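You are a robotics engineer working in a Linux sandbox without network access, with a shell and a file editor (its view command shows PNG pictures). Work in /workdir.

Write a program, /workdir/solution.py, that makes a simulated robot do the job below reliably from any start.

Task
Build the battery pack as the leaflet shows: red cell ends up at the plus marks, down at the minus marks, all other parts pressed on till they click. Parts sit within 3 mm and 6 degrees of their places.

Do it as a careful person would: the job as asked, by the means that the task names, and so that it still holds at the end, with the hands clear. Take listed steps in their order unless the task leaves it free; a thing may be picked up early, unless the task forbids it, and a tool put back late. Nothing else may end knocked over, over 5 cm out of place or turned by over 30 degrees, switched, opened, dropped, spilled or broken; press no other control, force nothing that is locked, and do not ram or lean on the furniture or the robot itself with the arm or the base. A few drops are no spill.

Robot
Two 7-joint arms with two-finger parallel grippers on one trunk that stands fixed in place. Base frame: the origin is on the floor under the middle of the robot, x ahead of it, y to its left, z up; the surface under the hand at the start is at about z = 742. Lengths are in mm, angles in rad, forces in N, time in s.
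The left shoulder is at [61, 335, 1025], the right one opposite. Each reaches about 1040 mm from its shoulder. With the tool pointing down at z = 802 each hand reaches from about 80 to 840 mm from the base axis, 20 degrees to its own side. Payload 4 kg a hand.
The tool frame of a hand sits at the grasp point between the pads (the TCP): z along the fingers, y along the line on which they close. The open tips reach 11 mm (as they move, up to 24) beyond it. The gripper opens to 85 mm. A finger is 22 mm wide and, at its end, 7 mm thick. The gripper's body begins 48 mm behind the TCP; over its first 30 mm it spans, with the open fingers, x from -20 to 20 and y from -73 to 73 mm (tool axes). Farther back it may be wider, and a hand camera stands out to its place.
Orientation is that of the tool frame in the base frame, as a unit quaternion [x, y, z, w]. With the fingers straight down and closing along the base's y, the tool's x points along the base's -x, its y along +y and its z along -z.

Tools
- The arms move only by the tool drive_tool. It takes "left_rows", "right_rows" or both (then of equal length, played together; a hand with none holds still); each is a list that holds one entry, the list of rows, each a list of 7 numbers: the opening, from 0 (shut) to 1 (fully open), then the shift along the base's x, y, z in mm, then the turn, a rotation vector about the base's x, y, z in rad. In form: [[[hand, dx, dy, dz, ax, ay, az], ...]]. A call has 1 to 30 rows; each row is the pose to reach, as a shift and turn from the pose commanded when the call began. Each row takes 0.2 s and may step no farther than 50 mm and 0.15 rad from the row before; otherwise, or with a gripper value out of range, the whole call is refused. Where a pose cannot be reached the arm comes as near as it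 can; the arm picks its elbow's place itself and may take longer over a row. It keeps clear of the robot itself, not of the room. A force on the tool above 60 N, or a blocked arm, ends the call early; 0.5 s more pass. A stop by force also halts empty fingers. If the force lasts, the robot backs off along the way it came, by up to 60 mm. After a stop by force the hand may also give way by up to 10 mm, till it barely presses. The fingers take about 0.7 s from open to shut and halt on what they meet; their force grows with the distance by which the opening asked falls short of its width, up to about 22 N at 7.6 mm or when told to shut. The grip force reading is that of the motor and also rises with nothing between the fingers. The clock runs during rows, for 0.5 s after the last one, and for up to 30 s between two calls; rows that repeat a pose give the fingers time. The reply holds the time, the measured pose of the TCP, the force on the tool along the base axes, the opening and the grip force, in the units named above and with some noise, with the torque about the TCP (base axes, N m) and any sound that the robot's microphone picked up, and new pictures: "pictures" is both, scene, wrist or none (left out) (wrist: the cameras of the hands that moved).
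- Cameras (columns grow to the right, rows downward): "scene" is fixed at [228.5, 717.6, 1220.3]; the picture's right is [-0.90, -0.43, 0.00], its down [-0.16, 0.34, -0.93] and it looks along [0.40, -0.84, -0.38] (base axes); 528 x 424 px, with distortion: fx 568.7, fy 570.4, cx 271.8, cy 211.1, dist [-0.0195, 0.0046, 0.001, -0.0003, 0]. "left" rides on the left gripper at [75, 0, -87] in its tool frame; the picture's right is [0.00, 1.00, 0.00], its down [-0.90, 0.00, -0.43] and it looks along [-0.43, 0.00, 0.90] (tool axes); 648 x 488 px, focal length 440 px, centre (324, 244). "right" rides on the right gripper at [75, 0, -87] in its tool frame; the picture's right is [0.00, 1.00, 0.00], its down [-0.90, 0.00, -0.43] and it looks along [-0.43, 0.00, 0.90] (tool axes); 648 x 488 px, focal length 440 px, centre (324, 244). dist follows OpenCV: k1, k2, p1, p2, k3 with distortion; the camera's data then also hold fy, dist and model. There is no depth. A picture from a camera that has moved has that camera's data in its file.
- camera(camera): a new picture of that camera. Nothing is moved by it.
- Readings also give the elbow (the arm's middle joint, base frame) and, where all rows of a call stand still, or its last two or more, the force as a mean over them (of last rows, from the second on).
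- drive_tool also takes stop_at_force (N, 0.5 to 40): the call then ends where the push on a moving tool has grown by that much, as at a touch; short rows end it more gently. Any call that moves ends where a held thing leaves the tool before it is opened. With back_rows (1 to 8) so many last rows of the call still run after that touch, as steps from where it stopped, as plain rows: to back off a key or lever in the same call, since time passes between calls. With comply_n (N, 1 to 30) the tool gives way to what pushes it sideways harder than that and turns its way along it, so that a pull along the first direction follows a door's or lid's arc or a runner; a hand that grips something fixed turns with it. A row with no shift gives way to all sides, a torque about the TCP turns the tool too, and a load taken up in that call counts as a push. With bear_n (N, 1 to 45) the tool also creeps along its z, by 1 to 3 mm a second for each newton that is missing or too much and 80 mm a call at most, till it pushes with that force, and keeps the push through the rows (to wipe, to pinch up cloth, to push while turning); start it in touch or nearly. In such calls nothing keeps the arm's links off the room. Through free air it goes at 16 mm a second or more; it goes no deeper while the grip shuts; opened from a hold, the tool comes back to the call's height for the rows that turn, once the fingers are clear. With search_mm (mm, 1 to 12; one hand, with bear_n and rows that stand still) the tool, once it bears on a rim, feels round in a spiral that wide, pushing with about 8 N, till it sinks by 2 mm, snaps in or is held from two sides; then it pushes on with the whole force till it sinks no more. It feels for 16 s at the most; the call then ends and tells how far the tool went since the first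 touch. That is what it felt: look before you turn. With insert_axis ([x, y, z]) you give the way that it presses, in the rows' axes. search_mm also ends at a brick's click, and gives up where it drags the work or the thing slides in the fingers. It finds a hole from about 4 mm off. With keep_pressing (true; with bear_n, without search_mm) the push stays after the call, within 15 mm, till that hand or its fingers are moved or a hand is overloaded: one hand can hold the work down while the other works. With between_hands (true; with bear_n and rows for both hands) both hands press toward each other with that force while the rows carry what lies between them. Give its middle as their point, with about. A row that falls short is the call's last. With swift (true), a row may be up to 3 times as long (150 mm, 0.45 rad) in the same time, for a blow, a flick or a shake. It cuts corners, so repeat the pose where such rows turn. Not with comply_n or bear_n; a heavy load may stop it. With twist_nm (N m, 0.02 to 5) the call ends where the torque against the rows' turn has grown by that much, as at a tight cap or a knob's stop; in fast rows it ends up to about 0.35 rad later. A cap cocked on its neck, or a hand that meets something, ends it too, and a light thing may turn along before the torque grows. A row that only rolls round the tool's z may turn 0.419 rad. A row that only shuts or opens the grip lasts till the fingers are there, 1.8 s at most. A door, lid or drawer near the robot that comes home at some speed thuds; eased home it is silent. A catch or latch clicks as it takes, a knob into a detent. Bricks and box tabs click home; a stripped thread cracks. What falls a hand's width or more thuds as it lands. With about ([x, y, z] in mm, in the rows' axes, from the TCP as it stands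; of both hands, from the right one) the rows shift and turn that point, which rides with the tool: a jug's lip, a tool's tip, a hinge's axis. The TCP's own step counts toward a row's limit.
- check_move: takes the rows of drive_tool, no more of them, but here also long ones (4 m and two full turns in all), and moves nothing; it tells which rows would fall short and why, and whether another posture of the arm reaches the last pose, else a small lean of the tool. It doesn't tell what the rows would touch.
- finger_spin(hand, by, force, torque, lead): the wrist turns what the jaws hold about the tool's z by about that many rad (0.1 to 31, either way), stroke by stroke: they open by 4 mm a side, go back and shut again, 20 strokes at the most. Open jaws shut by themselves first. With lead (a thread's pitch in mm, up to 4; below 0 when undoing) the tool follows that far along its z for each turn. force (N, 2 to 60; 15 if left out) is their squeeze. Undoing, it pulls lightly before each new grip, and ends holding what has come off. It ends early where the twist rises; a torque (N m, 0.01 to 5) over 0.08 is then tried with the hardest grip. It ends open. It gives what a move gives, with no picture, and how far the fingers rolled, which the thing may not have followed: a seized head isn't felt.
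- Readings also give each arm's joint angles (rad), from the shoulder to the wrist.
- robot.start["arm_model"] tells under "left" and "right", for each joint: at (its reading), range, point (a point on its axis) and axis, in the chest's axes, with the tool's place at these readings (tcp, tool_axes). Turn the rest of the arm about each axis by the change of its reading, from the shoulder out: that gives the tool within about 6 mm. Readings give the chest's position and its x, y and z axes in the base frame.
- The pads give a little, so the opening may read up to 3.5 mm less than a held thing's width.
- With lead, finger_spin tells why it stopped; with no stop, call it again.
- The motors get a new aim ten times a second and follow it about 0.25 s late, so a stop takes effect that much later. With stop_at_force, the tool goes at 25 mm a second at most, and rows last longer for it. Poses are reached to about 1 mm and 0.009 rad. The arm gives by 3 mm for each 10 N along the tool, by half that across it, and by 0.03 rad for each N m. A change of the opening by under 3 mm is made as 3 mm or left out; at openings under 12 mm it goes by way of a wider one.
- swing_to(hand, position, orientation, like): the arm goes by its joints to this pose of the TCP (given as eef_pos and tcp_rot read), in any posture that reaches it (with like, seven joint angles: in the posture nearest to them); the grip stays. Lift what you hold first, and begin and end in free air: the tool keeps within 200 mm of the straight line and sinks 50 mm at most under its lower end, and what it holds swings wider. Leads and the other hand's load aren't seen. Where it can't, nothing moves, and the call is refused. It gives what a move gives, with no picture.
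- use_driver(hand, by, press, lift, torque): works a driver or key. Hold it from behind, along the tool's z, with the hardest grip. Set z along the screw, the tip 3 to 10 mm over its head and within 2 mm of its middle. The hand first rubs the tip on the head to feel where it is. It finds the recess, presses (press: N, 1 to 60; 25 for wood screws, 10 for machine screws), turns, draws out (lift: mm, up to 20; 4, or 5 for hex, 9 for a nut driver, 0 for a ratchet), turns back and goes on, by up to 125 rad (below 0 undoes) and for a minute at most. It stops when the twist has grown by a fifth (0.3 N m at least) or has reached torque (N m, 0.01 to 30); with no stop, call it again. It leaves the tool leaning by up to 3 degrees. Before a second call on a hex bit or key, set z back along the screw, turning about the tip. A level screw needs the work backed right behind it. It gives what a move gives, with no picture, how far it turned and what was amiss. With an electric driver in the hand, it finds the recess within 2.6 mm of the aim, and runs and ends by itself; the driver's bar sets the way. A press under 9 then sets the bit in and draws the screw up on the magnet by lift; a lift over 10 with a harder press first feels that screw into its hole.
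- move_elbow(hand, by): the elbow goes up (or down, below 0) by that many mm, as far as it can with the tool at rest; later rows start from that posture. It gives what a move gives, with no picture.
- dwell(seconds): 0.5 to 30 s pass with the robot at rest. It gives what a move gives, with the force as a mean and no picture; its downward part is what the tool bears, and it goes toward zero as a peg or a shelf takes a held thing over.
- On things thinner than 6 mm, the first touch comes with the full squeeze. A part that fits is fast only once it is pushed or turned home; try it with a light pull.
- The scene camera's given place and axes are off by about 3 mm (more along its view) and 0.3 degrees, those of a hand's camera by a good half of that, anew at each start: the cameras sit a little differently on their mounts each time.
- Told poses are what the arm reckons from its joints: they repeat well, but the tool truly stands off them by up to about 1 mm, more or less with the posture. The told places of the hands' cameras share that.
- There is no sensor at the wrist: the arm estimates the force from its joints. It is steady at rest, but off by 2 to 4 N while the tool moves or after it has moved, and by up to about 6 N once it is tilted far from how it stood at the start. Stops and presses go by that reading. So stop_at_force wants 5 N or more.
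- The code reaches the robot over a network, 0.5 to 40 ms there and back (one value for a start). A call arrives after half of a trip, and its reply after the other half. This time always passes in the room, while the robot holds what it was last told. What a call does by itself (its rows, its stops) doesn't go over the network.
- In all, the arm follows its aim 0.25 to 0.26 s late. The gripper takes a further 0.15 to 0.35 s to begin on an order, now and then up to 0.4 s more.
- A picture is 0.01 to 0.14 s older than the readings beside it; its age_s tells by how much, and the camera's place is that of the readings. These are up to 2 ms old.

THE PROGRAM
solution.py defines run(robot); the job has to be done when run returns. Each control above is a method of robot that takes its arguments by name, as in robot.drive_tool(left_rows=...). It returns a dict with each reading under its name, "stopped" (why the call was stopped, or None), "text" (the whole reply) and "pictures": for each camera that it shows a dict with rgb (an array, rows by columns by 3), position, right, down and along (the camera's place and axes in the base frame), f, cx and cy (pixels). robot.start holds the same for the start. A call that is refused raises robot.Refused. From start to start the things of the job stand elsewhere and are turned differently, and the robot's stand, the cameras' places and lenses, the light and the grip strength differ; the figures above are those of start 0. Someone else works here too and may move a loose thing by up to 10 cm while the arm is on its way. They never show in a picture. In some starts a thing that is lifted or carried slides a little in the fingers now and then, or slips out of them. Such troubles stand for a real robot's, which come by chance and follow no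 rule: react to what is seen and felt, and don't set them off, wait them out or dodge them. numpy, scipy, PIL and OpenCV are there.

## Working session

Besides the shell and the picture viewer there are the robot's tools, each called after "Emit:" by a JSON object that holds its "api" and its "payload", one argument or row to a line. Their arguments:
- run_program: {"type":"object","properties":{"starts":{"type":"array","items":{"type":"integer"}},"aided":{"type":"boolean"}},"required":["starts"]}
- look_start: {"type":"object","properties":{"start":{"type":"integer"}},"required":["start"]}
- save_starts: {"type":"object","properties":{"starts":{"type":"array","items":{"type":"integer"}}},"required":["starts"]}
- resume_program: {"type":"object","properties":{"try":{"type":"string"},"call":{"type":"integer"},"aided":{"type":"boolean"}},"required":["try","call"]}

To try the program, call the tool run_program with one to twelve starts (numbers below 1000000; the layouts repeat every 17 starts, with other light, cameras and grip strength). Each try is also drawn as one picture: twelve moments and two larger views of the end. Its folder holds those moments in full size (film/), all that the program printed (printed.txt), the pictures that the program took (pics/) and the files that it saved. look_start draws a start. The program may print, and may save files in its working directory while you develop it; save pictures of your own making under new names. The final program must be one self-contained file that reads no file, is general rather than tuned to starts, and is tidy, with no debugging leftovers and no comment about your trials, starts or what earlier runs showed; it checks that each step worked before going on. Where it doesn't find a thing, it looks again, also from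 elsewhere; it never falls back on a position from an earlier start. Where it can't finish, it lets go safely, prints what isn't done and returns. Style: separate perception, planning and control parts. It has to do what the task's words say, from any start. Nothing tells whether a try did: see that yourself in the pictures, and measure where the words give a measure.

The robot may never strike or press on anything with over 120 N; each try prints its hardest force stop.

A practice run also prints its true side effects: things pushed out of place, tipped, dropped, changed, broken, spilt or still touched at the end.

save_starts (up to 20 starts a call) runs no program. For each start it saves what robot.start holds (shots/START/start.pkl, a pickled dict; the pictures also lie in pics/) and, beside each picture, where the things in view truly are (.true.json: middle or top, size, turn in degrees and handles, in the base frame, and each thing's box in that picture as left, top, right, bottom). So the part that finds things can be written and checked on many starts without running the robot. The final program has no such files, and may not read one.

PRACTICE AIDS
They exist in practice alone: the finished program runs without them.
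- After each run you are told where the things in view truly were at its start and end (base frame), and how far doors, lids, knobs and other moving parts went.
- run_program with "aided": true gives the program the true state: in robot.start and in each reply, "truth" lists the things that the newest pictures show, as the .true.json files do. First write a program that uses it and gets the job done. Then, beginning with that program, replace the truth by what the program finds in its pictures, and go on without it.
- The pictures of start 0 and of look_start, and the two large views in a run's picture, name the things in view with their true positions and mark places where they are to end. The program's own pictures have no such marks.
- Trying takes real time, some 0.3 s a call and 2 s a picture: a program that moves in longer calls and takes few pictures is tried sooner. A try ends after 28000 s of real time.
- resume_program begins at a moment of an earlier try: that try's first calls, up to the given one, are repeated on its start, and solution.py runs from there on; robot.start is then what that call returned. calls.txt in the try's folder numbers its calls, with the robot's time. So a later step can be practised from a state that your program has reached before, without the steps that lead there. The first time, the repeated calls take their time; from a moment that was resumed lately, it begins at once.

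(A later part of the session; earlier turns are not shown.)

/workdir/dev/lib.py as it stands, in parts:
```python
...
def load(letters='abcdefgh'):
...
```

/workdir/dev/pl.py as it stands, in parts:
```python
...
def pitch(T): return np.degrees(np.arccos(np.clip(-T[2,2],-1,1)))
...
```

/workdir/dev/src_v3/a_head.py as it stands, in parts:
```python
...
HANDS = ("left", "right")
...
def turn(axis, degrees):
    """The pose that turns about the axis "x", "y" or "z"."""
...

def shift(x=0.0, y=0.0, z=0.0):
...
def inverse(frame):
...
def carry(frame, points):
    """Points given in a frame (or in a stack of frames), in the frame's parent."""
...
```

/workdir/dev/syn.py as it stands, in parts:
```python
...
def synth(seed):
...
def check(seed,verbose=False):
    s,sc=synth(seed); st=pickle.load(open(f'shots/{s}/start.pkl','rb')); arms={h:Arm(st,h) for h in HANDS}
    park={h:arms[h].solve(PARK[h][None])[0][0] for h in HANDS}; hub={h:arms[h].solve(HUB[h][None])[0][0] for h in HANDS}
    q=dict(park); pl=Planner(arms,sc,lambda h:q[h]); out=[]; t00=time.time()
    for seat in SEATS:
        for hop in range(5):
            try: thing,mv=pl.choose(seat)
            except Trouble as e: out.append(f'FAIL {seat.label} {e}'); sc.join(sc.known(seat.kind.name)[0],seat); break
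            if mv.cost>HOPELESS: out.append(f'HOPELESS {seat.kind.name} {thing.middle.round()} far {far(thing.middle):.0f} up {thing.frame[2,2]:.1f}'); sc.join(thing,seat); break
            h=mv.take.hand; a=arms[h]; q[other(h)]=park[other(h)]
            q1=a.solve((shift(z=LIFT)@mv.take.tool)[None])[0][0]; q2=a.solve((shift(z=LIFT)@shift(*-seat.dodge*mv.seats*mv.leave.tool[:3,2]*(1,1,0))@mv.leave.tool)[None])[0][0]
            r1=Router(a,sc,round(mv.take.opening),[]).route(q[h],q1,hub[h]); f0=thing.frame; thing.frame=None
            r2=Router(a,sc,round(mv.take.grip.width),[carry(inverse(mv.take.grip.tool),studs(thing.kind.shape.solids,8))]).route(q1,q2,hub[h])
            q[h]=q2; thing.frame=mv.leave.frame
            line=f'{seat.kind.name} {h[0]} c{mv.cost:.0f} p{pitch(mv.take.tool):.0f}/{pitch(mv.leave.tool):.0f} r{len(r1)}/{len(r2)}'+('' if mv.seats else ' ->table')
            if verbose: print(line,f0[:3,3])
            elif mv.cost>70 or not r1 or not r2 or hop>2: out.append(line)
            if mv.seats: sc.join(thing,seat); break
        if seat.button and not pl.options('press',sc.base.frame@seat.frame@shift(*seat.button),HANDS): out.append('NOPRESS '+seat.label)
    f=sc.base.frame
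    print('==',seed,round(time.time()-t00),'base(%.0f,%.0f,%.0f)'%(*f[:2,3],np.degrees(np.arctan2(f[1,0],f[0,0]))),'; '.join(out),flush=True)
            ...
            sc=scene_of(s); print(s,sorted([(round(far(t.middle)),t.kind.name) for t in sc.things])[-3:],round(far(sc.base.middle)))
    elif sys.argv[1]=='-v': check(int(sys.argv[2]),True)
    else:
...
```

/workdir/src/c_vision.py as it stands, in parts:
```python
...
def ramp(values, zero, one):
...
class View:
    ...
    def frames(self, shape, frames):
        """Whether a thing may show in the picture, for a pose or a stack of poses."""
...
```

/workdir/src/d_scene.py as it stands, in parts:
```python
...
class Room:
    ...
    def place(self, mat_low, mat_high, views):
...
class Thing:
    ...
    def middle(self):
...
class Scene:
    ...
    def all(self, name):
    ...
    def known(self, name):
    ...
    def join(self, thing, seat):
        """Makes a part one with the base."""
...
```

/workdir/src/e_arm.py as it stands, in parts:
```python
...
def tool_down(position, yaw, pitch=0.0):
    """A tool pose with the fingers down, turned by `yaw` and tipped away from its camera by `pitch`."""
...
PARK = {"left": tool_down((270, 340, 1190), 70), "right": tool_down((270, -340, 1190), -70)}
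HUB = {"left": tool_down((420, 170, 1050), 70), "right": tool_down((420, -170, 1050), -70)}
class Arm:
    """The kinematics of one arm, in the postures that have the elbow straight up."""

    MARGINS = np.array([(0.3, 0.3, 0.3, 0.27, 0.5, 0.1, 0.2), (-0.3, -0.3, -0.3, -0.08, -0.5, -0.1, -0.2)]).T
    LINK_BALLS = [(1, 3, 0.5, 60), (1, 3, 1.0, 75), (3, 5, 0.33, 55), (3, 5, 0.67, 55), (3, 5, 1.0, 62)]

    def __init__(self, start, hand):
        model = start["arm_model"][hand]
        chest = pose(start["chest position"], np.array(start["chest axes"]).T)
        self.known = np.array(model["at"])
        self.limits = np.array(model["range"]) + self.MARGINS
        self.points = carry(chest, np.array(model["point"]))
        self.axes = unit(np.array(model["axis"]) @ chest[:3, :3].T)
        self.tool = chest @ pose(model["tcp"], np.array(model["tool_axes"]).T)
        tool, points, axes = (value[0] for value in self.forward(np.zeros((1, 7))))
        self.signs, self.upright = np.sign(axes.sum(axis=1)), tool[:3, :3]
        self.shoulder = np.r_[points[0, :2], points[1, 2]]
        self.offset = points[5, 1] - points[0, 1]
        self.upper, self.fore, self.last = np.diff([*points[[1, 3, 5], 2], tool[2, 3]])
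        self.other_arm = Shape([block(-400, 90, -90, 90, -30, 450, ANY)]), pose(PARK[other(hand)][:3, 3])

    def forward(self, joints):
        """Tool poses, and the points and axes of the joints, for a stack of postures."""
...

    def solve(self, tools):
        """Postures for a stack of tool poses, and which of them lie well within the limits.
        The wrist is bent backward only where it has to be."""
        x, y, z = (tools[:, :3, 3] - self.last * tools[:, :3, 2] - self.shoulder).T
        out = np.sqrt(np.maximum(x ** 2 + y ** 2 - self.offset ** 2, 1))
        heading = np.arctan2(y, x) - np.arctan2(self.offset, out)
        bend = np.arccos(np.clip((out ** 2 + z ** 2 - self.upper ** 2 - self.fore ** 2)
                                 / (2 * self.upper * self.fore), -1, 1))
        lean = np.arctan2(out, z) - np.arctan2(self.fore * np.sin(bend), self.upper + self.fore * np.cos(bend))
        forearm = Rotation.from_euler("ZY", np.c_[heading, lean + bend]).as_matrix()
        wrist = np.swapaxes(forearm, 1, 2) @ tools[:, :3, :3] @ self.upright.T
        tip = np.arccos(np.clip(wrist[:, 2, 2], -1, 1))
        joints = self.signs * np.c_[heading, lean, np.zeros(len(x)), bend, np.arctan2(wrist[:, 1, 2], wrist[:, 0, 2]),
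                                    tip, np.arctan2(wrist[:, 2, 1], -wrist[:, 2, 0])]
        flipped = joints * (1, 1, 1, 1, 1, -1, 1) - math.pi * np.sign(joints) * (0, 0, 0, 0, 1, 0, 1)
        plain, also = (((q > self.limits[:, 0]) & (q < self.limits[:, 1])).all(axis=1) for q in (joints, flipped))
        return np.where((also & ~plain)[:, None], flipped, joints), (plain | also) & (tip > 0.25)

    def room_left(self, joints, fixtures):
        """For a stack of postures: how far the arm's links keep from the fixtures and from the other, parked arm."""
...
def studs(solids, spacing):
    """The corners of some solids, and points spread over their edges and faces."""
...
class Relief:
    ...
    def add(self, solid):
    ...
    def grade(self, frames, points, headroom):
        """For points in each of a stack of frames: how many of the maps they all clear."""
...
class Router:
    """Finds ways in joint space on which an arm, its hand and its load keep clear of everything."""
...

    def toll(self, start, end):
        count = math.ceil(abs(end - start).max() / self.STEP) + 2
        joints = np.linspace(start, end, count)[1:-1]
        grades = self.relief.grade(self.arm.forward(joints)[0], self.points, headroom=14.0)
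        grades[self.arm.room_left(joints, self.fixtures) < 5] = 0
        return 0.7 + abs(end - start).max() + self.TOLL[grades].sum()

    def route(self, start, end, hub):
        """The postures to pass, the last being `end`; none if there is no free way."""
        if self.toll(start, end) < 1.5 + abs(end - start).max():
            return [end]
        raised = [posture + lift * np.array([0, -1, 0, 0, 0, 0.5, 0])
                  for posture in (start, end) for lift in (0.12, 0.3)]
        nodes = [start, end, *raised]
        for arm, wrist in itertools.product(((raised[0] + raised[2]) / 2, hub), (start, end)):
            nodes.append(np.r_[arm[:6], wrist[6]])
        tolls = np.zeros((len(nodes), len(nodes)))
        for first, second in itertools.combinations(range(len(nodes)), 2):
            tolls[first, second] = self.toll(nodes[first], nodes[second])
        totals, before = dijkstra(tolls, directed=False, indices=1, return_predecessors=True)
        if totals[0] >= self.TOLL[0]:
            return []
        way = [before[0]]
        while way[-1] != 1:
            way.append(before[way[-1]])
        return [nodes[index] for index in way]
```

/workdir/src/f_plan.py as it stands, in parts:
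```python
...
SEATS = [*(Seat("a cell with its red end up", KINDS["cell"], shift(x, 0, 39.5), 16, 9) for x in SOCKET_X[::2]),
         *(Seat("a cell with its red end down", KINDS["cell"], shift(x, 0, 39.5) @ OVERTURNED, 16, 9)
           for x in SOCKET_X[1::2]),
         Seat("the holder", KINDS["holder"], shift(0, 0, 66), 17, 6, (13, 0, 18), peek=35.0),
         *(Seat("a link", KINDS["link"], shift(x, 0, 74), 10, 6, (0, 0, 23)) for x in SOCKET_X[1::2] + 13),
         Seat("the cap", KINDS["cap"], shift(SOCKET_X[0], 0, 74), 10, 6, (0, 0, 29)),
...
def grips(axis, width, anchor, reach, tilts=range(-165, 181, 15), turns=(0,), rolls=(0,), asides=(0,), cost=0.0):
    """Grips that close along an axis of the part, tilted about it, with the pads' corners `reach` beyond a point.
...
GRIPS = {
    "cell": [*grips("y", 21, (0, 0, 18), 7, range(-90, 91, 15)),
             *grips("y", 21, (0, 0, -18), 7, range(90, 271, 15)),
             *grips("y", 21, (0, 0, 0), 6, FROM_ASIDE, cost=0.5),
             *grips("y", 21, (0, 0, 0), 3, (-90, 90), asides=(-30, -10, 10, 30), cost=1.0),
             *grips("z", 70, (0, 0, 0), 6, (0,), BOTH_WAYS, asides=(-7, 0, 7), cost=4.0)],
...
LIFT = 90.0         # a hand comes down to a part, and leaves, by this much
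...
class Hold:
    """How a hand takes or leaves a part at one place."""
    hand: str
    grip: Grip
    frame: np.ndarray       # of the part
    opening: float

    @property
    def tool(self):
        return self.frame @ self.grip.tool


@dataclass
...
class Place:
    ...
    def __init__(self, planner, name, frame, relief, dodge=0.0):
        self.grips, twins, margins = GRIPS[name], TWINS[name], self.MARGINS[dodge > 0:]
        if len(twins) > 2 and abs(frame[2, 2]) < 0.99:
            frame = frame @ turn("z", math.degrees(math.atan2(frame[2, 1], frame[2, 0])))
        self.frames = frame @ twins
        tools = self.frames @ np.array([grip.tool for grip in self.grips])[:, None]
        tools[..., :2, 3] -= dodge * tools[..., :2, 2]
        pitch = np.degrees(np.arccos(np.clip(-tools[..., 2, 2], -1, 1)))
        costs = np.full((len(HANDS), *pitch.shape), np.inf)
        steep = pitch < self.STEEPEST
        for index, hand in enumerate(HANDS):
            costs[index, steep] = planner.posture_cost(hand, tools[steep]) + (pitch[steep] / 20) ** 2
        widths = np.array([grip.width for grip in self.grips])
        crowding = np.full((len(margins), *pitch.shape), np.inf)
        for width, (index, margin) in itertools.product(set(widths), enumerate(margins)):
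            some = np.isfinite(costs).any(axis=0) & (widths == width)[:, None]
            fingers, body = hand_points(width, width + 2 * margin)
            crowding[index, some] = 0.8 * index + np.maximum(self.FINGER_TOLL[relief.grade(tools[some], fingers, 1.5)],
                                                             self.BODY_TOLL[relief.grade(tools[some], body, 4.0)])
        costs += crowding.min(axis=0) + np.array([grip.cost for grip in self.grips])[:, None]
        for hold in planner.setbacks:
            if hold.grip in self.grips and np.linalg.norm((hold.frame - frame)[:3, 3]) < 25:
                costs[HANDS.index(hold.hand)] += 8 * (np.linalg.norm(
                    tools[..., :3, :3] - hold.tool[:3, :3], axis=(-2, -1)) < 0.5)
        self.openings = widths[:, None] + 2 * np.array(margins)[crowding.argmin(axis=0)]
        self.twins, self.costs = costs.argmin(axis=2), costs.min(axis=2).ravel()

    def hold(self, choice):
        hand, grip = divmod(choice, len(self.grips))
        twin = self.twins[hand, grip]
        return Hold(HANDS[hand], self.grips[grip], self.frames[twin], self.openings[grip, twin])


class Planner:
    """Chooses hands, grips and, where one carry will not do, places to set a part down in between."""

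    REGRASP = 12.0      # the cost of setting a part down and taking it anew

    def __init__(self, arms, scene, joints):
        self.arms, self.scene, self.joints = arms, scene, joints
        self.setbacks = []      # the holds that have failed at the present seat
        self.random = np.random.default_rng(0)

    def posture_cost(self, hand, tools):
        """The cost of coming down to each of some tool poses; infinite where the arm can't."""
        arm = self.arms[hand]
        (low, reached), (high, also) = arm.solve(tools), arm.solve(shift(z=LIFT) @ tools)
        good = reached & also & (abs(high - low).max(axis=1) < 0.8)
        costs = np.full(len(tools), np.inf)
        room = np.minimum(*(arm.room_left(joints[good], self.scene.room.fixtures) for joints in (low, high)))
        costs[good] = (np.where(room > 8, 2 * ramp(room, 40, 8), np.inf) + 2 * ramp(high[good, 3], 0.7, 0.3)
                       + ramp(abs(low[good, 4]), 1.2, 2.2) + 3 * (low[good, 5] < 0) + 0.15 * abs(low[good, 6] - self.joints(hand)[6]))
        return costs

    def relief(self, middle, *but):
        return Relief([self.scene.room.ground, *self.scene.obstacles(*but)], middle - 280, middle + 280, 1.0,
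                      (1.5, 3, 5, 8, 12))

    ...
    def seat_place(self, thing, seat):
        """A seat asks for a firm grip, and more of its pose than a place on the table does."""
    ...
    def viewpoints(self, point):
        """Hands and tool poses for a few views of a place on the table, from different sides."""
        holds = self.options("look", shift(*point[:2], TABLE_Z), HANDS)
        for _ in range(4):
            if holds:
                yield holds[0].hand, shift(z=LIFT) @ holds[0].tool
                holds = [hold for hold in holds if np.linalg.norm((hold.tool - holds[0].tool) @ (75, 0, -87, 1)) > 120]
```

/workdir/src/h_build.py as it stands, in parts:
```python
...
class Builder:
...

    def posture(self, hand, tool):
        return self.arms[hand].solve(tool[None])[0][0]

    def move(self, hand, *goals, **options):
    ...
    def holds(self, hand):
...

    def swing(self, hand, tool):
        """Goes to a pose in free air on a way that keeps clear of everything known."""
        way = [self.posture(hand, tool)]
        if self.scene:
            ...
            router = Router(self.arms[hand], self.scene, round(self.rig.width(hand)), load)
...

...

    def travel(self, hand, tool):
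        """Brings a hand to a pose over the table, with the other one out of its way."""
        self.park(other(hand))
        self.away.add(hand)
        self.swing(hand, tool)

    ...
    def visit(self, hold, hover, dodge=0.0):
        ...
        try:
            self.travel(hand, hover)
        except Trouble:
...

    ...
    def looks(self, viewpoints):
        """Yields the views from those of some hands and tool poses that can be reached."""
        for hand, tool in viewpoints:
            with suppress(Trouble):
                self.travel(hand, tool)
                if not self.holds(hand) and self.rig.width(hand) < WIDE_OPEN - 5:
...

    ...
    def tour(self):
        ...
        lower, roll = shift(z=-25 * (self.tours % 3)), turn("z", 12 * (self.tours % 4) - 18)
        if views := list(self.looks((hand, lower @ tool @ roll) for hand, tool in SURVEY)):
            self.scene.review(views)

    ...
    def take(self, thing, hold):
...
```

```bash
cd /workdir && cat > dev/syn2.py <<'EOF'
from syn import *
for seed in map(int,sys.argv[1:]):
    s,sc=synth(seed); st=pickle.load(open(f'shots/{s}/start.pkl','rb')); arms={h:Arm(st,h) for h in HANDS}
    park={h:arms[h].solve(PARK[h][None])[0][0] for h in HANDS}; hub={h:arms[h].solve(HUB[h][None])[0][0] for h in HANDS}
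    q=dict(park); pl=Planner(arms,sc,lambda h:q[h])
    for seat in SEATS[:-1]: sc.join(sc.known(seat.kind.name)[0],seat)
    seat=SEATS[-1]; th=sc.all('fuse')[0]
    goal=pl.seat_place(th,seat); start=pl.place(th,th.frame); n=len(GRIPS['fuse'])
    F=lambda c:[(HANDS[i//n][0],int(i%n),int(c[i])) for i in np.flatnonzero(np.isfinite(c))]
    print('==',seed,'seat',(sc.base.frame@seat.frame)[:3,3].round(),'fuse',th.middle.round(),'yaw %.0f'%np.degrees(np.arctan2(th.frame[1,0],th.frame[0,0])),'wall',sc.room.low[1],'leaf',sc.room.fixtures[2][1][:2,3].round())
    print(' goal',F(goal.costs)); print(' start',F(start.costs))
    for i in np.flatnonzero(np.isfinite(goal.costs)):
        hold=goal.hold(i); h=hold.hand; a=arms[h]
        T=shift(z=LIFT)@shift(*-seat.dodge*hold.tool[:3,2]*(1,1,0))@hold.tool; q2=a.solve(T[None])[0][0]
        R=Router(a,sc,round(hold.grip.width),[carry(inverse(hold.grip.tool),studs(th.kind.shape.solids,8))])
        print('   ',h,i%n,'z',hold.tool[:3,2].round(2),'x',hold.tool[:3,0].round(2),'grade',R.relief.grade(T[None],R.points,14.0),'room',a.room_left(q2[None],R.fixtures).round(),'route',len(R.route(hub[h],q2,hub[h])),q2)
EOF
python dev/syn2.py 7 24 97 78 106 5 34 94 45 83
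```

```text
== 7 seat [ 614. -321.  750.] fuse [ 820. -389.  747.] yaw -12 wall -595.0 leaf [906. -95.]
 goal [('l', 1, 17), ('l', 8, 18), ('l', 9, 19), ('l', 25, 22), ('r', 7, 17), ('r', 8, 20), ('r', 24, 20)]
 start [('r', 40, 5), ('r', 41, 7), ('r', 52, 5), ('r', 53, 7)]
    left 1 z [ 0.79 -0.02 -0.62] x [-0.62  0.02 -0.79] grade [3] room [14.] route 0 [1.17 1.25 0.   0.64 0.98 1.04 1.57]
    left 8 z [ 0.79 -0.02 -0.62] x [ 0.62 -0.02  0.79] grade [3] room [14.] route 0 [ 1.17  1.25  0.    0.64  0.98  1.04 -1.58]
    left 9 z [ 0.86 -0.03 -0.5 ] x [ 0.5  -0.02  0.87] grade [3] room [43.] route 0 [ 1.2   1.27  0.    0.74  1.2   1.03 -1.79]
    left 25 z [ 0.86 -0.03 -0.5 ] x [ 0.5  -0.02  0.87] grade [3] room [37.] route 0 [ 1.2   1.26  0.    0.74  1.19  1.03 -1.78]
    right 7 z [ 0.71 -0.02 -0.71] x [ 0.71 -0.02  0.71] grade [3] room [196.] route 2 [ 0.05  0.52 -0.    2.33 -0.13 -0.49  0.05]
    right 8 z [ 0.79 -0.02 -0.62] x [ 0.62 -0.02  0.79] grade [3] room [199.] route 2 [ 0.06  0.61 -0.    2.43 -0.1  -0.8   0.01]
    right 24 z [ 0.71 -0.02 -0.71] x [ 0.71 -0.02  0.71] grade [3] room [195.] route 2 [ 0.05  0.5  -0.    2.32 -0.13 -0.46  0.06]
== 24 seat [ 478. -306.  751.] fuse [ 373. -183.  745.] yaw 161 wall -595.0 leaf [ 853. -117.]
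 goal [('l', 9, 20), ('l', 25, 23), ('r', 3, 17)]
 start [('l', 0, 14), ('l', 16, 2), ('l', 26, 3), ('l', 36, 10), ('l', 37, 7), ('l', 38, 6), ('l', 40, 8), ('l', 48, 10), ('l', 49, 7), ('l', 50, 6), ('l', 52, 8), ('r', 0, 15), ('r', 15, 2), ('r', 16, 3), ('r', 26, 2), ('r', 27, 1), ('r', 39, 5), ('r', 40, 7), ('r', 51, 5), ('r', 52, 7), ('r', 58, 5), ('r', 59, 5), ('r', 60, 5), ('r', 61, 5)]
    left 9 z [ 0.86  0.04 -0.5 ] x [0.5  0.02 0.87] grade [4] room [32.] route 0 [ 1.4   1.19  0.    0.94  1.16  1.21 -2.01]
    left 25 z [ 0.86  0.04 -0.5 ] x [0.5  0.02 0.87] grade [4] room [26.] route 0 [ 1.4   1.18  0.    0.94  1.16  1.21 -2.  ]
    right 3 z [-0.62 -0.03 -0.79] x [ 0.79  0.03 -0.62] grade [4] room [157.] route 1 [ 0.05  1.01 -0.    1.   -0.    1.79 -0.01]
== 97 seat [549. 104. 748.] fuse [ 618. -346.  747.] yaw -55 wall -495.0 leaf [ 946. -165.]
 goal [('l', 6, 17), ('l', 7, 17), ('l', 24, 20), ('r', 1, 15), ('r', 2, 15), ('r', 7, 16), ('r', 8, 16), ('r', 9, 20), ('r', 25, 24)]
 start [('l', 41, 8), ('l', 53, 8), ('r', 13, 5), ('r', 14, 2), ('r', 15, 1), ('r', 16, 2), ('r', 26, 2), ('r', 27, 2), ('r', 28, 2), ('r', 29, 5), ('r', 38, 6), ('r', 39, 5), ('r', 40, 6), ('r', 41, 7), ('r', 42, 10), ('r', 50, 6), ('r', 51, 5), ('r', 52, 6), ('r', 53, 7), ('r', 54, 10), ('r', 58, 5), ('r', 59, 5), ('r', 60, 5), ('r', 61, 5)]
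    left 6 z [ 0.53 -0.31 -0.79] x [ 0.68 -0.4   0.62] grade [3] room [275.] route 1 [ 0.36  0.47  0.    2.25  0.44 -0.26 -0.29]
    left 7 z [ 0.61 -0.36 -0.71] x [ 0.61 -0.36  0.71] grade [3] room [249.] route 1 [ 0.34  0.51  0.    2.37  0.27 -0.54 -0.1 ]
    left 24 z [ 0.61 -0.36 -0.71] x [ 0.61 -0.36  0.71] grade [3] room [256.] route 1 [ 0.34  0.49  0.    2.37  0.29 -0.51 -0.12]
    right 1 z [ 0.68 -0.4  -0.62] x [-0.53  0.31 -0.79] grade [3] room [27.] route 0 [ 1.17  1.06 -0.    1.1   0.94  1.31  1.02]
    right 2 z [ 0.61 -0.36 -0.71] x [-0.61  0.36 -0.71] grade [3] room [11.] route 0 [ 1.12  1.01 -0.    1.11  0.84  1.25  1.12]
    right 7 z [ 0.61 -0.36 -0.71] x [ 0.61 -0.36  0.71] grade [3] room [11.] route 0 [ 1.12  1.01 -0.    1.11  0.84  1.25 -2.02]
    right 8 z [ 0.68 -0.4  -0.62] x [ 0.53 -0.31  0.79] grade [3] room [27.] route 0 [ 1.17  1.06 -0.    1.1   0.94  1.31 -2.12]
    right 9 z [ 0.75 -0.44 -0.5 ] x [ 0.43 -0.25  0.87] grade [3] room [27.] route 0 [ 1.21  1.13 -0.    1.08  1.05  1.39 -2.21]
    right 25 z [ 0.75 -0.44 -0.5 ] x [ 0.43 -0.25  0.87] grade [3] room [21.] route 0 [ 1.21  1.12 -0.    1.08  1.05  1.39 -2.2 ]
== 78 seat [ 554. -246.  748.] fuse [ 420. -122.  745.] yaw -174 wall -495.0 leaf [907. -97.]
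 goal []
 start [('l', 14, 17), ('l', 28, 17), ('l', 36, 10), ('l', 37, 7), ('l', 38, 5), ('l', 39, 5), ('l', 48, 10), ('l', 49, 7), ('l', 50, 5), ('l', 51, 5), ('r', 12, 7), ('r', 13, 5), ('r', 14, 15), ('r', 28, 15), ('r', 29, 5), ('r', 39, 5), ('r', 51, 5)]
== 106 seat [ 545. -335.  748.] fuse [ 798. -422.  747.] yaw -88 wall -543.0 leaf [945. -60.]
 goal []
 start [('r', 0, 2), ('r', 9, 2), ('r', 16, 2), ('r', 17, 3), ('r', 25, 4)]
== 5 seat [ 610. -287.  748.] fuse [558. -35. 747.] yaw -4 wall -495.0 leaf [949.  12.]
 goal [('r', 3, 23), ('r', 6, 22)]
 start [('l', 0, 4), ('l', 12, 7), ('l', 13, 4), ('l', 14, 2), ('l', 15, 2), ('l', 16, 2), ('l', 17, 7), ('l', 26, 2), ('l', 27, 1), ('l', 28, 2), ('l', 29, 4), ('l', 30, 7), ('l', 38, 6), ('l', 39, 5), ('l', 40, 5), ('l', 41, 9), ('l', 50, 6), ('l', 51, 5), ('l', 52, 5), ('l', 53, 9), ('l', 58, 5), ('l', 59, 5), ('l', 60, 5), ('l', 61, 5), ('r', 0, 2), ('r', 13, 4), ('r', 14, 2), ('r', 15, 1), ('r', 16, 2), ('r', 17, 5), ('r', 26, 3), ('r', 27, 2), ('r', 28, 2), ('r', 29, 5), ('r', 38, 5), ('r', 39, 5), ('r', 40, 6), ('r', 41, 9), ('r', 50, 5), ('r', 51, 5), ('r', 52, 6), ('r', 53, 9), ('r', 58, 5), ('r', 59, 5), ('r', 60, 5), ('r', 61, 5)]
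    right 3 z [ 0.48  0.38 -0.79] x [-0.62 -0.48 -0.62] grade [3] room [9.] route 1 [-0.25  0.56 -0.    2.03 -1.38  0.52 -1.  ]
    right 6 z [ 0.48  0.38 -0.79] x [0.62 0.48 0.62] grade [3] room [9.] route 1 [-0.25  0.56 -0.    2.03 -1.38  0.52  2.14]
== 34 seat [532. -21. 751.] fuse [ 500. -426.  745.] yaw -150 wall -495.0 leaf [822. -35.]
 goal [('l', 1, 15), ('l', 2, 12), ('l', 3, 18), ('l', 6, 19), ('l', 7, 13), ('l', 8, 16), ('l', 18, 15), ('l', 24, 16), ('r', 1, 16), ('r', 2, 13), ('r', 3, 19), ('r', 6, 20), ('r', 9, 24), ('r', 18, 16), ('r', 25, 27)]
 start []
    left 1 z [ 0.79  0.08 -0.61] x [-0.61 -0.06 -0.79] grade [4] room [140.] route 1 [1.1  0.73 0.   1.94 1.54 0.83 0.61]
    left 2 z [ 0.71  0.07 -0.7 ] x [-0.7  -0.07 -0.71] grade [4] room [143.] route 1 [1.04 0.68 0.   1.89 1.37 0.72 0.85]
    left 3 z [ 0.62  0.06 -0.79] x [-0.78 -0.07 -0.62] grade [4] room [146.] route 1 [0.97 0.65 0.   1.82 1.13 0.64 1.15]
    left 6 z [ 0.62  0.06 -0.79] x [0.78 0.07 0.62] grade [4] room [146.] route 1 [ 0.97  0.65  0.    1.82  1.13  0.65 -1.99]
    left 7 z [ 0.71  0.07 -0.7 ] x [0.7  0.07 0.71] grade [4] room [143.] route 1 [ 1.04  0.68  0.    1.89  1.37  0.72 -2.29]
    left 8 z [ 0.79  0.08 -0.61] x [0.61 0.06 0.79] grade [4] room [140.] route 1 [ 1.1   0.73  0.    1.94  1.54  0.83 -2.53]
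    left 18 z [ 0.71  0.07 -0.7 ] x [-0.7  -0.07 -0.71] grade [4] room [143.] route 1 [1.04 0.66 0.   1.89 1.35 0.72 0.88]
    left 24 z [ 0.71  0.07 -0.7 ] x [0.7  0.07 0.71] grade [4] room [143.] route 1 [ 1.04  0.66  0.    1.89  1.35  0.72 -2.27]
    right 1 z [ 0.79  0.08 -0.61] x [-0.61 -0.06 -0.79] grade [4] room [207.] route 1 [ 0.97  0.65 -0.    2.22  2.06  0.76  0.31]
    right 2 z [ 0.71  0.07 -0.7 ] x [-0.7  -0.07 -0.71] grade [4] room [193.] route 1 [ 0.91  0.58 -0.    2.14  1.87  0.57  0.57]
    right 3 z [ 0.62  0.06 -0.79] x [-0.78 -0.07 -0.62] grade [4] room [184.] route 1 [ 0.85  0.55 -0.    2.05  1.52  0.44  0.99]
    right 6 z [ 0.62  0.06 -0.79] x [0.78 0.07 0.62] grade [4] room [184.] route 1 [ 0.85  0.55 -0.    2.05  1.52  0.44 -2.15]
    right 9 z [ 0.86  0.08 -0.5 ] x [0.5  0.05 0.87] grade [4] room [227.] route 1 [ 1.04  0.76 -0.    2.27 -1.   -0.99  0.1 ]
    right 18 z [ 0.71  0.07 -0.7 ] x [-0.7  -0.07 -0.71] grade [4] room [191.] route 1 [ 0.91  0.56 -0.    2.14  1.84  0.57  0.61]
    right 25 z [ 0.86  0.08 -0.5 ] x [0.5  0.05 0.87] grade [4] room [224.] route 1 [ 1.04  0.74 -0.    2.27 -1.01 -0.98  0.12]
== 94 seat [ 571. -360.  751.] fuse [ 618. -442.  747.] yaw -160 wall -595.0 leaf [ 847. -117.]
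 goal [('r', 6, 23)]
 start [('r', 0, 2), ('r', 1, 8), ('r', 15, 1), ('r', 16, 2), ('r', 17, 4), ('r', 26, 1), ('r', 27, 1), ('r', 37, 8), ('r', 38, 6), ('r', 39, 5), ('r', 40, 6), ('r', 49, 8), ('r', 50, 6), ('r', 51, 5), ('r', 52, 6), ('r', 58, 5), ('r', 59, 5), ('r', 60, 5), ('r', 61, 5)]
    right 6 z [ 0.62  0.01 -0.79] x [0.79 0.01 0.62] grade [3] room [164.] route 1 [-0.12  0.43 -0.    2.33  0.29 -0.29 -0.17]
== 45 seat [592. -54. 750.] fuse [ 842. -360.  747.] yaw -123 wall -595.0 leaf [905. -75.]
 goal [('l', 1, 15), ('l', 2, 12), ('l', 3, 17), ('l', 6, 18), ('l', 7, 13), ('l', 8, 16), ('l', 9, 20), ('l', 18, 15), ('l', 24, 16), ('l', 25, 23), ('r', 1, 16), ('r', 2, 13), ('r', 3, 19), ('r', 6, 20), ('r', 9, 24), ('r', 18, 16), ('r', 25, 27)]
 start []
    left 1 z [ 0.79  0.03 -0.62] x [-0.61 -0.03 -0.79] grade [3] room [122.] route 1 [1.01 0.79 0.   1.78 1.57 0.75 0.75]
    left 2 z [ 0.71  0.03 -0.71] x [-0.71 -0.03 -0.71] grade [3] room [124.] route 1 [0.96 0.75 0.   1.72 1.33 0.66 1.03]
    left 3 z [ 0.62  0.02 -0.79] x [-0.79 -0.04 -0.62] grade [3] room [125.] route 1 [0.9  0.73 0.   1.63 1.03 0.62 1.37]
    left 6 z [ 0.62  0.02 -0.79] x [0.79 0.04 0.62] grade [3] room [125.] route 1 [ 0.9   0.73  0.    1.63  1.03  0.62 -1.77]
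    left 7 z [ 0.71  0.03 -0.71] x [0.71 0.03 0.71] grade [3] room [124.] route 1 [ 0.96  0.75  0.    1.72  1.33  0.66 -2.11]
    left 8 z [ 0.79  0.03 -0.62] x [0.61 0.03 0.79] grade [3] room [122.] route 1 [ 1.01  0.79  0.    1.78  1.57  0.75 -2.39]
    left 9 z [ 0.87  0.04 -0.5 ] x [0.5  0.02 0.87] grade [3] room [121.] route 1 [ 1.06  0.86  0.    1.83  1.75  0.9  -2.62]
    left 18 z [ 0.71  0.03 -0.71] x [-0.71 -0.03 -0.71] grade [3] room [124.] route 1 [0.96 0.73 0.   1.71 1.31 0.66 1.06]
    left 24 z [ 0.71  0.03 -0.71] x [0.71 0.03 0.71] grade [3] room [124.] route 1 [ 0.96  0.73  0.    1.71  1.31  0.66 -2.08]
    left 25 z [ 0.87  0.04 -0.5 ] x [0.5  0.02 0.87] grade [3] room [121.] route 1 [ 1.06  0.84  0.    1.83  1.73  0.9  -2.61]
    right 1 z [ 0.79  0.03 -0.62] x [-0.61 -0.03 -0.79] grade [3] room [227.] route 1 [ 0.81  0.67 -0.    2.14  2.12  0.7   0.36]
    right 2 z [ 0.71  0.03 -0.71] x [-0.71 -0.03 -0.71] grade [3] room [251.] route 1 [ 0.76  0.61 -0.    2.06  1.89  0.51  0.66]
    right 3 z [ 0.62  0.02 -0.79] x [-0.79 -0.04 -0.62] grade [3] room [251.] route 1 [ 0.71  0.59 -0.    1.96  1.46  0.39  1.14]
    right 6 z [ 0.62  0.02 -0.79] x [0.79 0.04 0.62] grade [3] room [251.] route 1 [ 0.71  0.59 -0.    1.96  1.46  0.39 -2.  ]
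    right 9 z [ 0.87  0.04 -0.5 ] x [0.5  0.02 0.87] grade [3] room [214.] route 1 [ 0.86  0.77 -0.    2.21 -0.9  -0.94  0.15]
    right 18 z [ 0.71  0.03 -0.71] x [-0.71 -0.03 -0.71] grade [3] room [253.] route 1 [ 0.76  0.6  -0.    2.06  1.86  0.51  0.7 ]
    right 25 z [ 0.87  0.04 -0.5 ] x [0.5  0.02 0.87] grade [3] room [221.] route 1 [ 0.86  0.75 -0.    2.21 -0.92 -0.93  0.17]
== 83 seat [595.  47. 751.] fuse [ 823. -412.  747.] yaw 87 wall -543.0 leaf [ 855. -145.]
 goal [('l', 1, 16), ('l', 2, 13), ('l', 3, 19), ('l', 6, 20), ('l', 9, 24), ('l', 18, 16), ('l', 25, 27), ('r', 1, 14), ('r', 2, 12), ('r', 3, 17), ('r', 6, 18), ('r', 7, 13), ('r', 8, 15), ('r', 9, 20), ('r', 18, 15), ('r', 24, 16), ('r', 25, 23)]
 start []
    left 1 z [ 0.79 -0.07 -0.61] x [-0.61  0.05 -0.79] grade [4] room [220.] route 1 [0.79 0.67 0.   2.14 2.2  0.68 0.34]
    left 2 z [ 0.71 -0.06 -0.71] x [-0.7   0.06 -0.71] grade [4] room [251.] route 1 [0.74 0.61 0.   2.06 1.96 0.49 0.64]
    left 3 z [ 0.61 -0.05 -0.79] x [-0.78  0.07 -0.62] grade [4] room [254.] route 1 [0.69 0.59 0.   1.95 1.49 0.36 1.16]
    left 6 z [ 0.61 -0.05 -0.79] x [ 0.78 -0.07  0.62] grade [4] room [254.] route 1 [ 0.69  0.59  0.    1.95  1.49  0.36 -1.98]
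    left 9 z [ 0.86 -0.08 -0.5 ] x [ 0.5  -0.04  0.87] grade [4] room [180.] route 2 [ 0.84  0.77  0.    2.21 -0.83 -0.93  0.14]
    left 18 z [ 0.71 -0.06 -0.71] x [-0.7   0.06 -0.71] grade [4] room [257.] route 1 [0.74 0.59 0.   2.06 1.92 0.48 0.68]
    left 25 z [ 0.86 -0.08 -0.5 ] x [ 0.5  -0.04  0.87] grade [4] room [187.] route 2 [ 0.84  0.75  0.    2.21 -0.84 -0.92  0.16]
    right 1 z [ 0.79 -0.07 -0.61] x [-0.61  0.05 -0.79] grade [4] room [117.] route 1 [ 1.    0.8  -0.    1.76  1.52  0.78  0.78]
    right 2 z [ 0.71 -0.06 -0.71] x [-0.7   0.06 -0.71] grade [4] room [119.] route 1 [ 0.95  0.75 -0.    1.7   1.29  0.69  1.05]
    right 3 z [ 0.61 -0.05 -0.79] x [-0.78  0.07 -0.62] grade [4] room [122.] route 1 [ 0.9   0.74 -0.    1.61  1.01  0.65  1.37]
    right 6 z [ 0.61 -0.05 -0.79] x [ 0.78 -0.07  0.62] grade [4] room [122.] route 1 [ 0.9   0.74 -0.    1.61  1.01  0.65 -1.78]
    right 7 z [ 0.71 -0.06 -0.71] x [ 0.7  -0.06  0.71] grade [4] room [119.] route 1 [ 0.95  0.75 -0.    1.7   1.29  0.69 -2.1 ]
    right 8 z [ 0.79 -0.07 -0.61] x [ 0.61 -0.05  0.79] grade [4] room [117.] route 1 [ 1.    0.8  -0.    1.76  1.52  0.78 -2.36]
    right 9 z [ 0.86 -0.08 -0.5 ] x [ 0.5  -0.04  0.87] grade [4] room [114.] route 1 [ 1.06  0.86 -0.    1.8   1.69  0.92 -2.59]
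    right 18 z [ 0.71 -0.06 -0.71] x [-0.7   0.06 -0.71] grade [4] room [119.] route 1 [ 0.95  0.74 -0.    1.69  1.27  0.69  1.07]
    right 24 z [ 0.71 -0.06 -0.71] x [ 0.7  -0.06  0.71] grade [4] room [119.] route 1 [ 0.95  0.74 -0.    1.69  1.27  0.69 -2.07]
    right 25 z [ 0.86 -0.08 -0.5 ] x [ 0.5  -0.04  0.87] grade [4] room [114.] route 1 [ 1.06  0.85 -0.    1.8   1.68  0.92 -2.58]
```

```bash
cd /workdir && cp -r src dev/src_v4
python - <<'EOF'
import re
p='/workdir/src/e_arm.py'; s=open(p).read()
s=s.replace('''    """The kinematics of one arm, in the postures that have the elbow straight up."""
''','''    """The kinematics of one arm, in the postures that have the elbow up."""
''')
s=s.replace('''        self.offset = points[5, 1] - points[0, 1]
''','''        self.offsets = np.diff(points[[0, 2, 4], 1])        # sideways, before and after the third joint
''')
old=s[s.index('    def solve(self, tools):'):s.index('        flipped = joints *')]
new='''    def solve(self, tools, swivel=0.0):
        """Postures for a stack of tool poses, and which of them lie well within the limits. The third
        joint stands at `swivel`, and the wrist is bent backward only where it has to be."""
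        x, y, z = (tools[:, :3, 3] - self.last * tools[:, :3, 2] - self.shoulder).T
        bend = np.zeros(len(x))
        for _ in range(3):
            ahead, aside = turn("z", math.degrees(swivel))[:2, :2] @ np.array(
                [self.fore * np.sin(bend), np.full(len(x), self.offsets[1])]) + [[0], [self.offsets[0]]]
            sideways = ahead ** 2 + aside ** 2 - (self.fore * np.sin(bend)) ** 2
            bend = np.arccos(np.clip((x ** 2 + y ** 2 + z ** 2 - sideways - self.upper ** 2 - self.fore ** 2)
                                     / (2 * self.upper * self.fore), -1, 1))
        out = np.sqrt(np.maximum(x ** 2 + y ** 2 - aside ** 2, 1))
        shoulder = np.c_[np.arctan2(y, x) - np.arctan2(aside, out),
                         np.arctan2(out, z) - np.arctan2(ahead, self.upper + self.fore * np.cos(bend)),
                         np.full(len(x), swivel)]
        forearm = (Rotation.from_euler("ZYZ", shoulder) * Rotation.from_euler("Y", bend[:, None])).as_matrix()
        wrist = np.swapaxes(forearm, 1, 2) @ tools[:, :3, :3] @ self.upright.T
        tip = np.arccos(np.clip(wrist[:, 2, 2], -1, 1))
        joints = self.signs * np.c_[shoulder, bend, np.arctan2(wrist[:, 1, 2], wrist[:, 0, 2]),
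                                    tip, np.arctan2(wrist[:, 2, 1], -wrist[:, 2, 0])]
'''
s=s.replace(old,new)
open(p,'w').write(s)
EOF
cat > dev/k4.py <<'EOF'
from lib import *
st=pickle.load(open('shots/0/start.pkl','rb')); r=np.random.default_rng(0)
for h in HANDS:
    a=Arm(st,h); print(a.offsets,a.signs,a.limits.round(2).tolist(),a.upper,a.fore,a.last)
    T=np.array([tool_down((r.uniform(300,750),r.uniform(-400,400),r.uniform(760,1000)),r.uniform(0,360),r.uniform(0,50)) for _ in range(2000)])
    for sw in (0,.6,-.6):
        q,ok=a.solve(T,sw); F=a.forward(q)[0]
        print(sw,ok.mean(),np.linalg.norm((F-T)[ok,:3,3],axis=1).max().round(2),abs((F-T)[ok,:3,:3]).max().round(4))
EOF
python dev/k4.py
```

```text
[ 11.71 -12.72] [-1.  1.  1.  1.  1.  1.  1.] [[-2.75, 2.75], [-1.9, 1.9], [-2.75, 2.75], [0.3, 2.45], [-2.55, 2.55], [-1.94, 1.94], [-2.85, 2.85]] 420.7232801153075 314.4180414960997 309.5000943165028
0 0.5915 0.6 0.0006
0.6 0.5905 0.65 0.0006
-0.6 0.588 0.65 0.0006
[-11.71  12.73] [ 1.  1. -1.  1. -1.  1. -1.] [[-2.75, 2.75], [-1.9, 1.9], [-2.75, 2.75], [0.3, 2.45], [-2.55, 2.55], [-1.94, 1.94], [-2.85, 2.85]] 420.7840885731068 314.4017413056904 309.50002525142327
0 0.584 0.71 0.0008
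0.6 0.5895 0.9 0.0008
-0.6 0.5925 0.67 0.0008
```

```bash
cd /workdir && python - <<'EOF'
p='/workdir/src/e_arm.py'; s=open(p).read()
old=s[s.index('        bend = np.zeros(len(x))'):s.index('        out = np.sqrt(')]
new='''        sine, cosine, (inner, outer) = math.sin(swivel), math.cos(swivel), self.offsets
        bend = inner * sine / self.upper + np.arccos(np.clip(
            (x ** 2 + y ** 2 + z ** 2 - self.upper ** 2 - self.fore ** 2) / (2 * self.upper * self.fore), -1, 1))
        ahead = self.fore * np.sin(bend) * cosine - outer * sine
        aside = self.fore * np.sin(bend) * sine + outer * cosine + inner
'''
s=s.replace(old,new)
old=s[s.index('    def route(self, start, end, hub):'):]
new='''    def route(self, start, end, hub):
        """The postures to pass, the last being `end`; none if there is no free way."""
        if self.toll(start, end) < 1.5 + abs(end - start).max():
            return [end]
        raised = [posture + lift * np.array([0, -1, 0, 0, 0, 0.5, 0])
                  for posture in (start, end) for lift in (0.12, 0.3)]
        nodes = [start, end, *raised]
        for arm, wrist in itertools.product(((raised[0] + raised[2]) / 2, hub), (start, end)):
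            nodes.append(np.r_[arm[:6], wrist[6]])
        return self.link(nodes) or self.link(nodes + self.scatter(np.array([start, end, hub])))

    def scatter(self, postures):
        """Some free postures near and between given ones."""
        random = np.random.default_rng(0)
        joints = (random.dirichlet([0.4] * len(postures), (400, 7)) * postures.T).sum(axis=-1)
        joints = np.clip(joints + random.normal(0, 0.15, joints.shape), *self.arm.limits.T)
        return [*joints[self.grades(joints) > 2][:30]]

    def link(self, nodes):
        """The cheapest free way from the first of some postures to the second."""
        tolls = np.zeros((len(nodes), len(nodes)))
        for first, second in itertools.combinations(range(len(nodes)), 2):
            tolls[first, second] = self.toll(nodes[first], nodes[second])
        totals, before = dijkstra(tolls, directed=False, indices=1, return_predecessors=True)
        if totals[0] >= self.TOLL[0]:
            return []
        way = [before[0]]
        while way[-1] != 1:
            way.append(before[way[-1]])
        return [nodes[index] for index in way]
'''
s=s.replace(old,new)
old=s[s.index('    def toll(self, start, end):'):s.index('    def route(self')]
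new='''    def grades(self, joints):
        grades = self.relief.grade(self.arm.forward(joints)[0], self.points, headroom=14.0)
        return grades * (self.arm.room_left(joints, self.fixtures) >= 5)

    def toll(self, start, end):
        joints = np.linspace(start, end, math.ceil(abs(end - start).max() / self.STEP) + 2)[1:-1]
        return 0.7 + abs(end - start).max() + self.TOLL[self.grades(joints)].sum()

'''
s=s.replace(old,new)
open(p,'w').write(s)

p='/workdir/src/f_plan.py'; s=open(p).read()
old=s[s.index('    def posture_cost(self, hand, tools):'):s.index('    def relief(self, middle')]
new='''    def postures(self, hand, tools):
        """The cost of coming down to each of some tool poses (infinite where the arm can't), and the swivel for it."""
        arm, costs = self.arms[hand], np.full((len(self.SWIVELS), len(tools)), np.inf)
        for cost, swivel in zip(costs, self.SWIVELS):
            (low, reached), (high, also) = arm.solve(tools, swivel), arm.solve(shift(z=LIFT) @ tools, swivel)
            good = reached & also & (abs(high - low).max(axis=1) < 0.8)
            low, high = low[good], high[good]
            room = np.minimum(*(arm.room_left(joints, self.scene.room.fixtures) for joints in (low, high)))
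            cost[good] = (np.where(room > 8, 2 * ramp(room, 40, 8), np.inf) + 2 * ramp(high[:, 3], 0.7, 0.3)
                          + ramp(abs(low[:, 4]), 1.2, 2.2) + 3 * (low[:, 5] < 0) + 5 * abs(swivel)
                          + 0.15 * abs(low[:, 6] - self.joints(hand)[6]))
        return costs.min(axis=0), self.SWIVELS[costs.argmin(axis=0)]

'''
s=s.replace(old,new)
s=s.replace('''    REGRASP = 12.0      # the cost of setting a part down and taking it anew
''','''    REGRASP = 12.0      # the cost of setting a part down and taking it anew
    SWIVELS = np.array([0.0, -0.6, 0.6])
''')
s=s.replace('''        costs = np.full((len(HANDS), *pitch.shape), np.inf)
        steep = pitch < self.STEEPEST
        for index, hand in enumerate(HANDS):
            costs[index, steep] = planner.posture_cost(hand, tools[steep]) + (pitch[steep] / 20) ** 2
''','''        costs, self.swivels = np.full((2, len(HANDS), *pitch.shape), np.inf)
        steep = pitch < self.STEEPEST
        for index, hand in enumerate(HANDS):
            costs[index, steep], self.swivels[index, steep] = planner.postures(hand, tools[steep])
''')
s=s.replace('''        costs += crowding.min(axis=0) + np.array(''','''        costs += crowding.min(axis=0) + (pitch / 20) ** 2 + np.array(''')
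s=s.replace('''        return Hold(HANDS[hand], self.grips[grip], self.frames[twin], self.openings[grip, twin])''','''        return Hold(HANDS[hand], self.grips[grip], self.frames[twin], self.openings[grip, twin],
                    self.swivels[hand, grip, twin])''')
s=s.replace('''    opening: float

    @property
    def tool(self):
        return self.frame @ self.grip.tool
''','''    opening: float
    swivel: float

    @property
    def tool(self):
        return self.frame @ self.grip.tool
''')
s=s.replace('''                yield holds[0].hand, shift(z=LIFT) @ holds[0].tool
''','''                yield holds[0].hand, shift(z=LIFT) @ holds[0].tool, holds[0].swivel
''')
open(p,'w').write(s)

p='/workdir/src/h_build.py'; s=open(p).read()
s=s.replace('''    def posture(self, hand, tool):
        return self.arms[hand].solve(tool[None])[0][0]
''','''    def posture(self, hand, tool, swivel=0.0):
        return self.arms[hand].solve(tool[None], swivel)[0][0]
''')
s=s.replace('''    def swing(self, hand, tool):''','''    def swing(self, hand, tool, swivel=0.0):''').replace("way = [self.posture(hand, tool)]","way = [self.posture(hand, tool, swivel)]")
s=s.replace('''    def travel(self, hand, tool):''','''    def travel(self, hand, tool, swivel=0.0):''').replace('''        self.away.add(hand)
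        self.swing(hand, tool)''','''        self.away.add(hand)
        self.swing(hand, tool, swivel)''')
s=s.replace("self.travel(hand, hover)","self.travel(hand, hover, hold.swivel)")
s=s.replace('''        for hand, tool in viewpoints:
            with suppress(Trouble):
                self.travel(hand, tool)''','''        for hand, tool, swivel in viewpoints:
            with suppress(Trouble):
                self.travel(hand, tool, swivel)''').replace("(hand, lower @ tool @ roll) for hand","(hand, lower @ tool @ roll, 0.0) for hand")
open(p,'w').write(s)
for f in ('pl','syn'):
    p=f'/workdir/dev/{f}.py'; s=open(p).read()
    s=s.replace("mv.take.tool)[None])","mv.take.tool)[None],mv.take.swivel)").replace("mv.leave.tool)[None])","mv.leave.tool)[None],mv.leave.swivel)")
    open(p,'w').write(s)
EOF
python dev/k4.py | grep -v '\[' 
cat > dev/synl.sh <<'EOF'
#!/bin/bash
# runs syn.py on the listed seeds with two processes
export OMP_NUM_THREADS=1 OPENBLAS_NUM_THREADS=1
echo "$@" | xargs -n $(( ($# + 1) / 2 )) -P2 python dev/syn.py -l | cut -c1-200
EOF
chmod +x dev/synl.sh
sed -i "s/    elif sys.argv\[1\]=='-v'/    elif sys.argv[1]=='-l': [check(int(a)) for a in sys.argv[2:]]\n    elif sys.argv[1]=='-v'/" dev/syn.py
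time dev/synl.sh 5 6 7 9 11 19 24 28 30 34 45 48 61 62 77 78 83 87 91 94 95 97 103 106 107 112 119
```

```text
0 0.5915 0.6 0.0006
0.6 0.5895 0.63 0.0006
-0.6 0.588 0.74 0.0006
0 0.584 0.71 0.0008
0.6 0.5895 0.7 0.0008
-0.6 0.5925 0.73 0.0008
== 5 6 base(518,-168,128) HOPELESS fuse [558. -35. 747.] far 580 up 0.0
== 6 12 base(492,-11,137) fuse r c61 p45/45 r0/2 ->table
== 77 35 base(636,-204,70) 
== 78 22 base(493,-109,114) HOPELESS fuse [ 420. -122.  745.] far 417 up 0.0
== 7 50 base(619,-171,88) fuse l c21 p36/52 r1/0
== 83 25 base(582,-102,-95) 
== 9 17 base(685,-187,-91) HOPELESS fuse [ 913. -470.  747.] far 863 up 0.0
== 11 8 base(572,-180,90) fuse l c21 p36/52 r1/0
== 87 13 base(518,-86,-28) cell r c20 p45/45 r0/3
== 91 12 base(582,-102,85) 
== 94 5 base(569,-210,91) HOPELESS fuse [ 618. -442.  747.] far 567 up 0.0
== 19 28 base(500,-93,161) HOPELESS link [ 866. -317.  754.] far 805 up 1.0
== 24 8 base(472,-156,92) 
== 28 9 base(519,11,170) HOPELESS fuse [ 890. -366.  747.] far 830 up 0.0
== 95 23 base(493,-90,81) HOPELESS fuse [ 865. -370.  747.] far 805 up 0.0
== 30 11 base(569,-194,82) 
== 97 22 base(473,-25,-121) 
== 34 23 base(547,-170,-85) HOPELESS fuse [ 500. -426.  745.] far 448 up 0.0
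== 45 10 base(599,-204,-88) HOPELESS fuse [ 842. -360.  747.] far 781 up 0.0
== 48 5 base(452,-205,-59) HOPELESS fuse [ 900. -487.  745.] far 853 up 0.0
== 103 32 base(419,-34,-127) link l c21 p45/45 r2/0
== 61 14 base(637,-187,-91) HOPELESS fuse [ 865. -470.  747.] far 815 up 0.0
== 106 15 base(528,-186,97) FAIL the fuse no hand can get at its place
== 62 16 base(637,-135,89) 
== 107 26 base(628,-195,70) 
== 112 8 base(560,-213,84) fuse l c21 p36/52 r1/0
== 119 12 base(685,-135,89) HOPELESS fuse [ 769. -496.  745.] far 726 up 0.0
real	4m17.955s
user	7m53.004s
sys	0m1.744s
```

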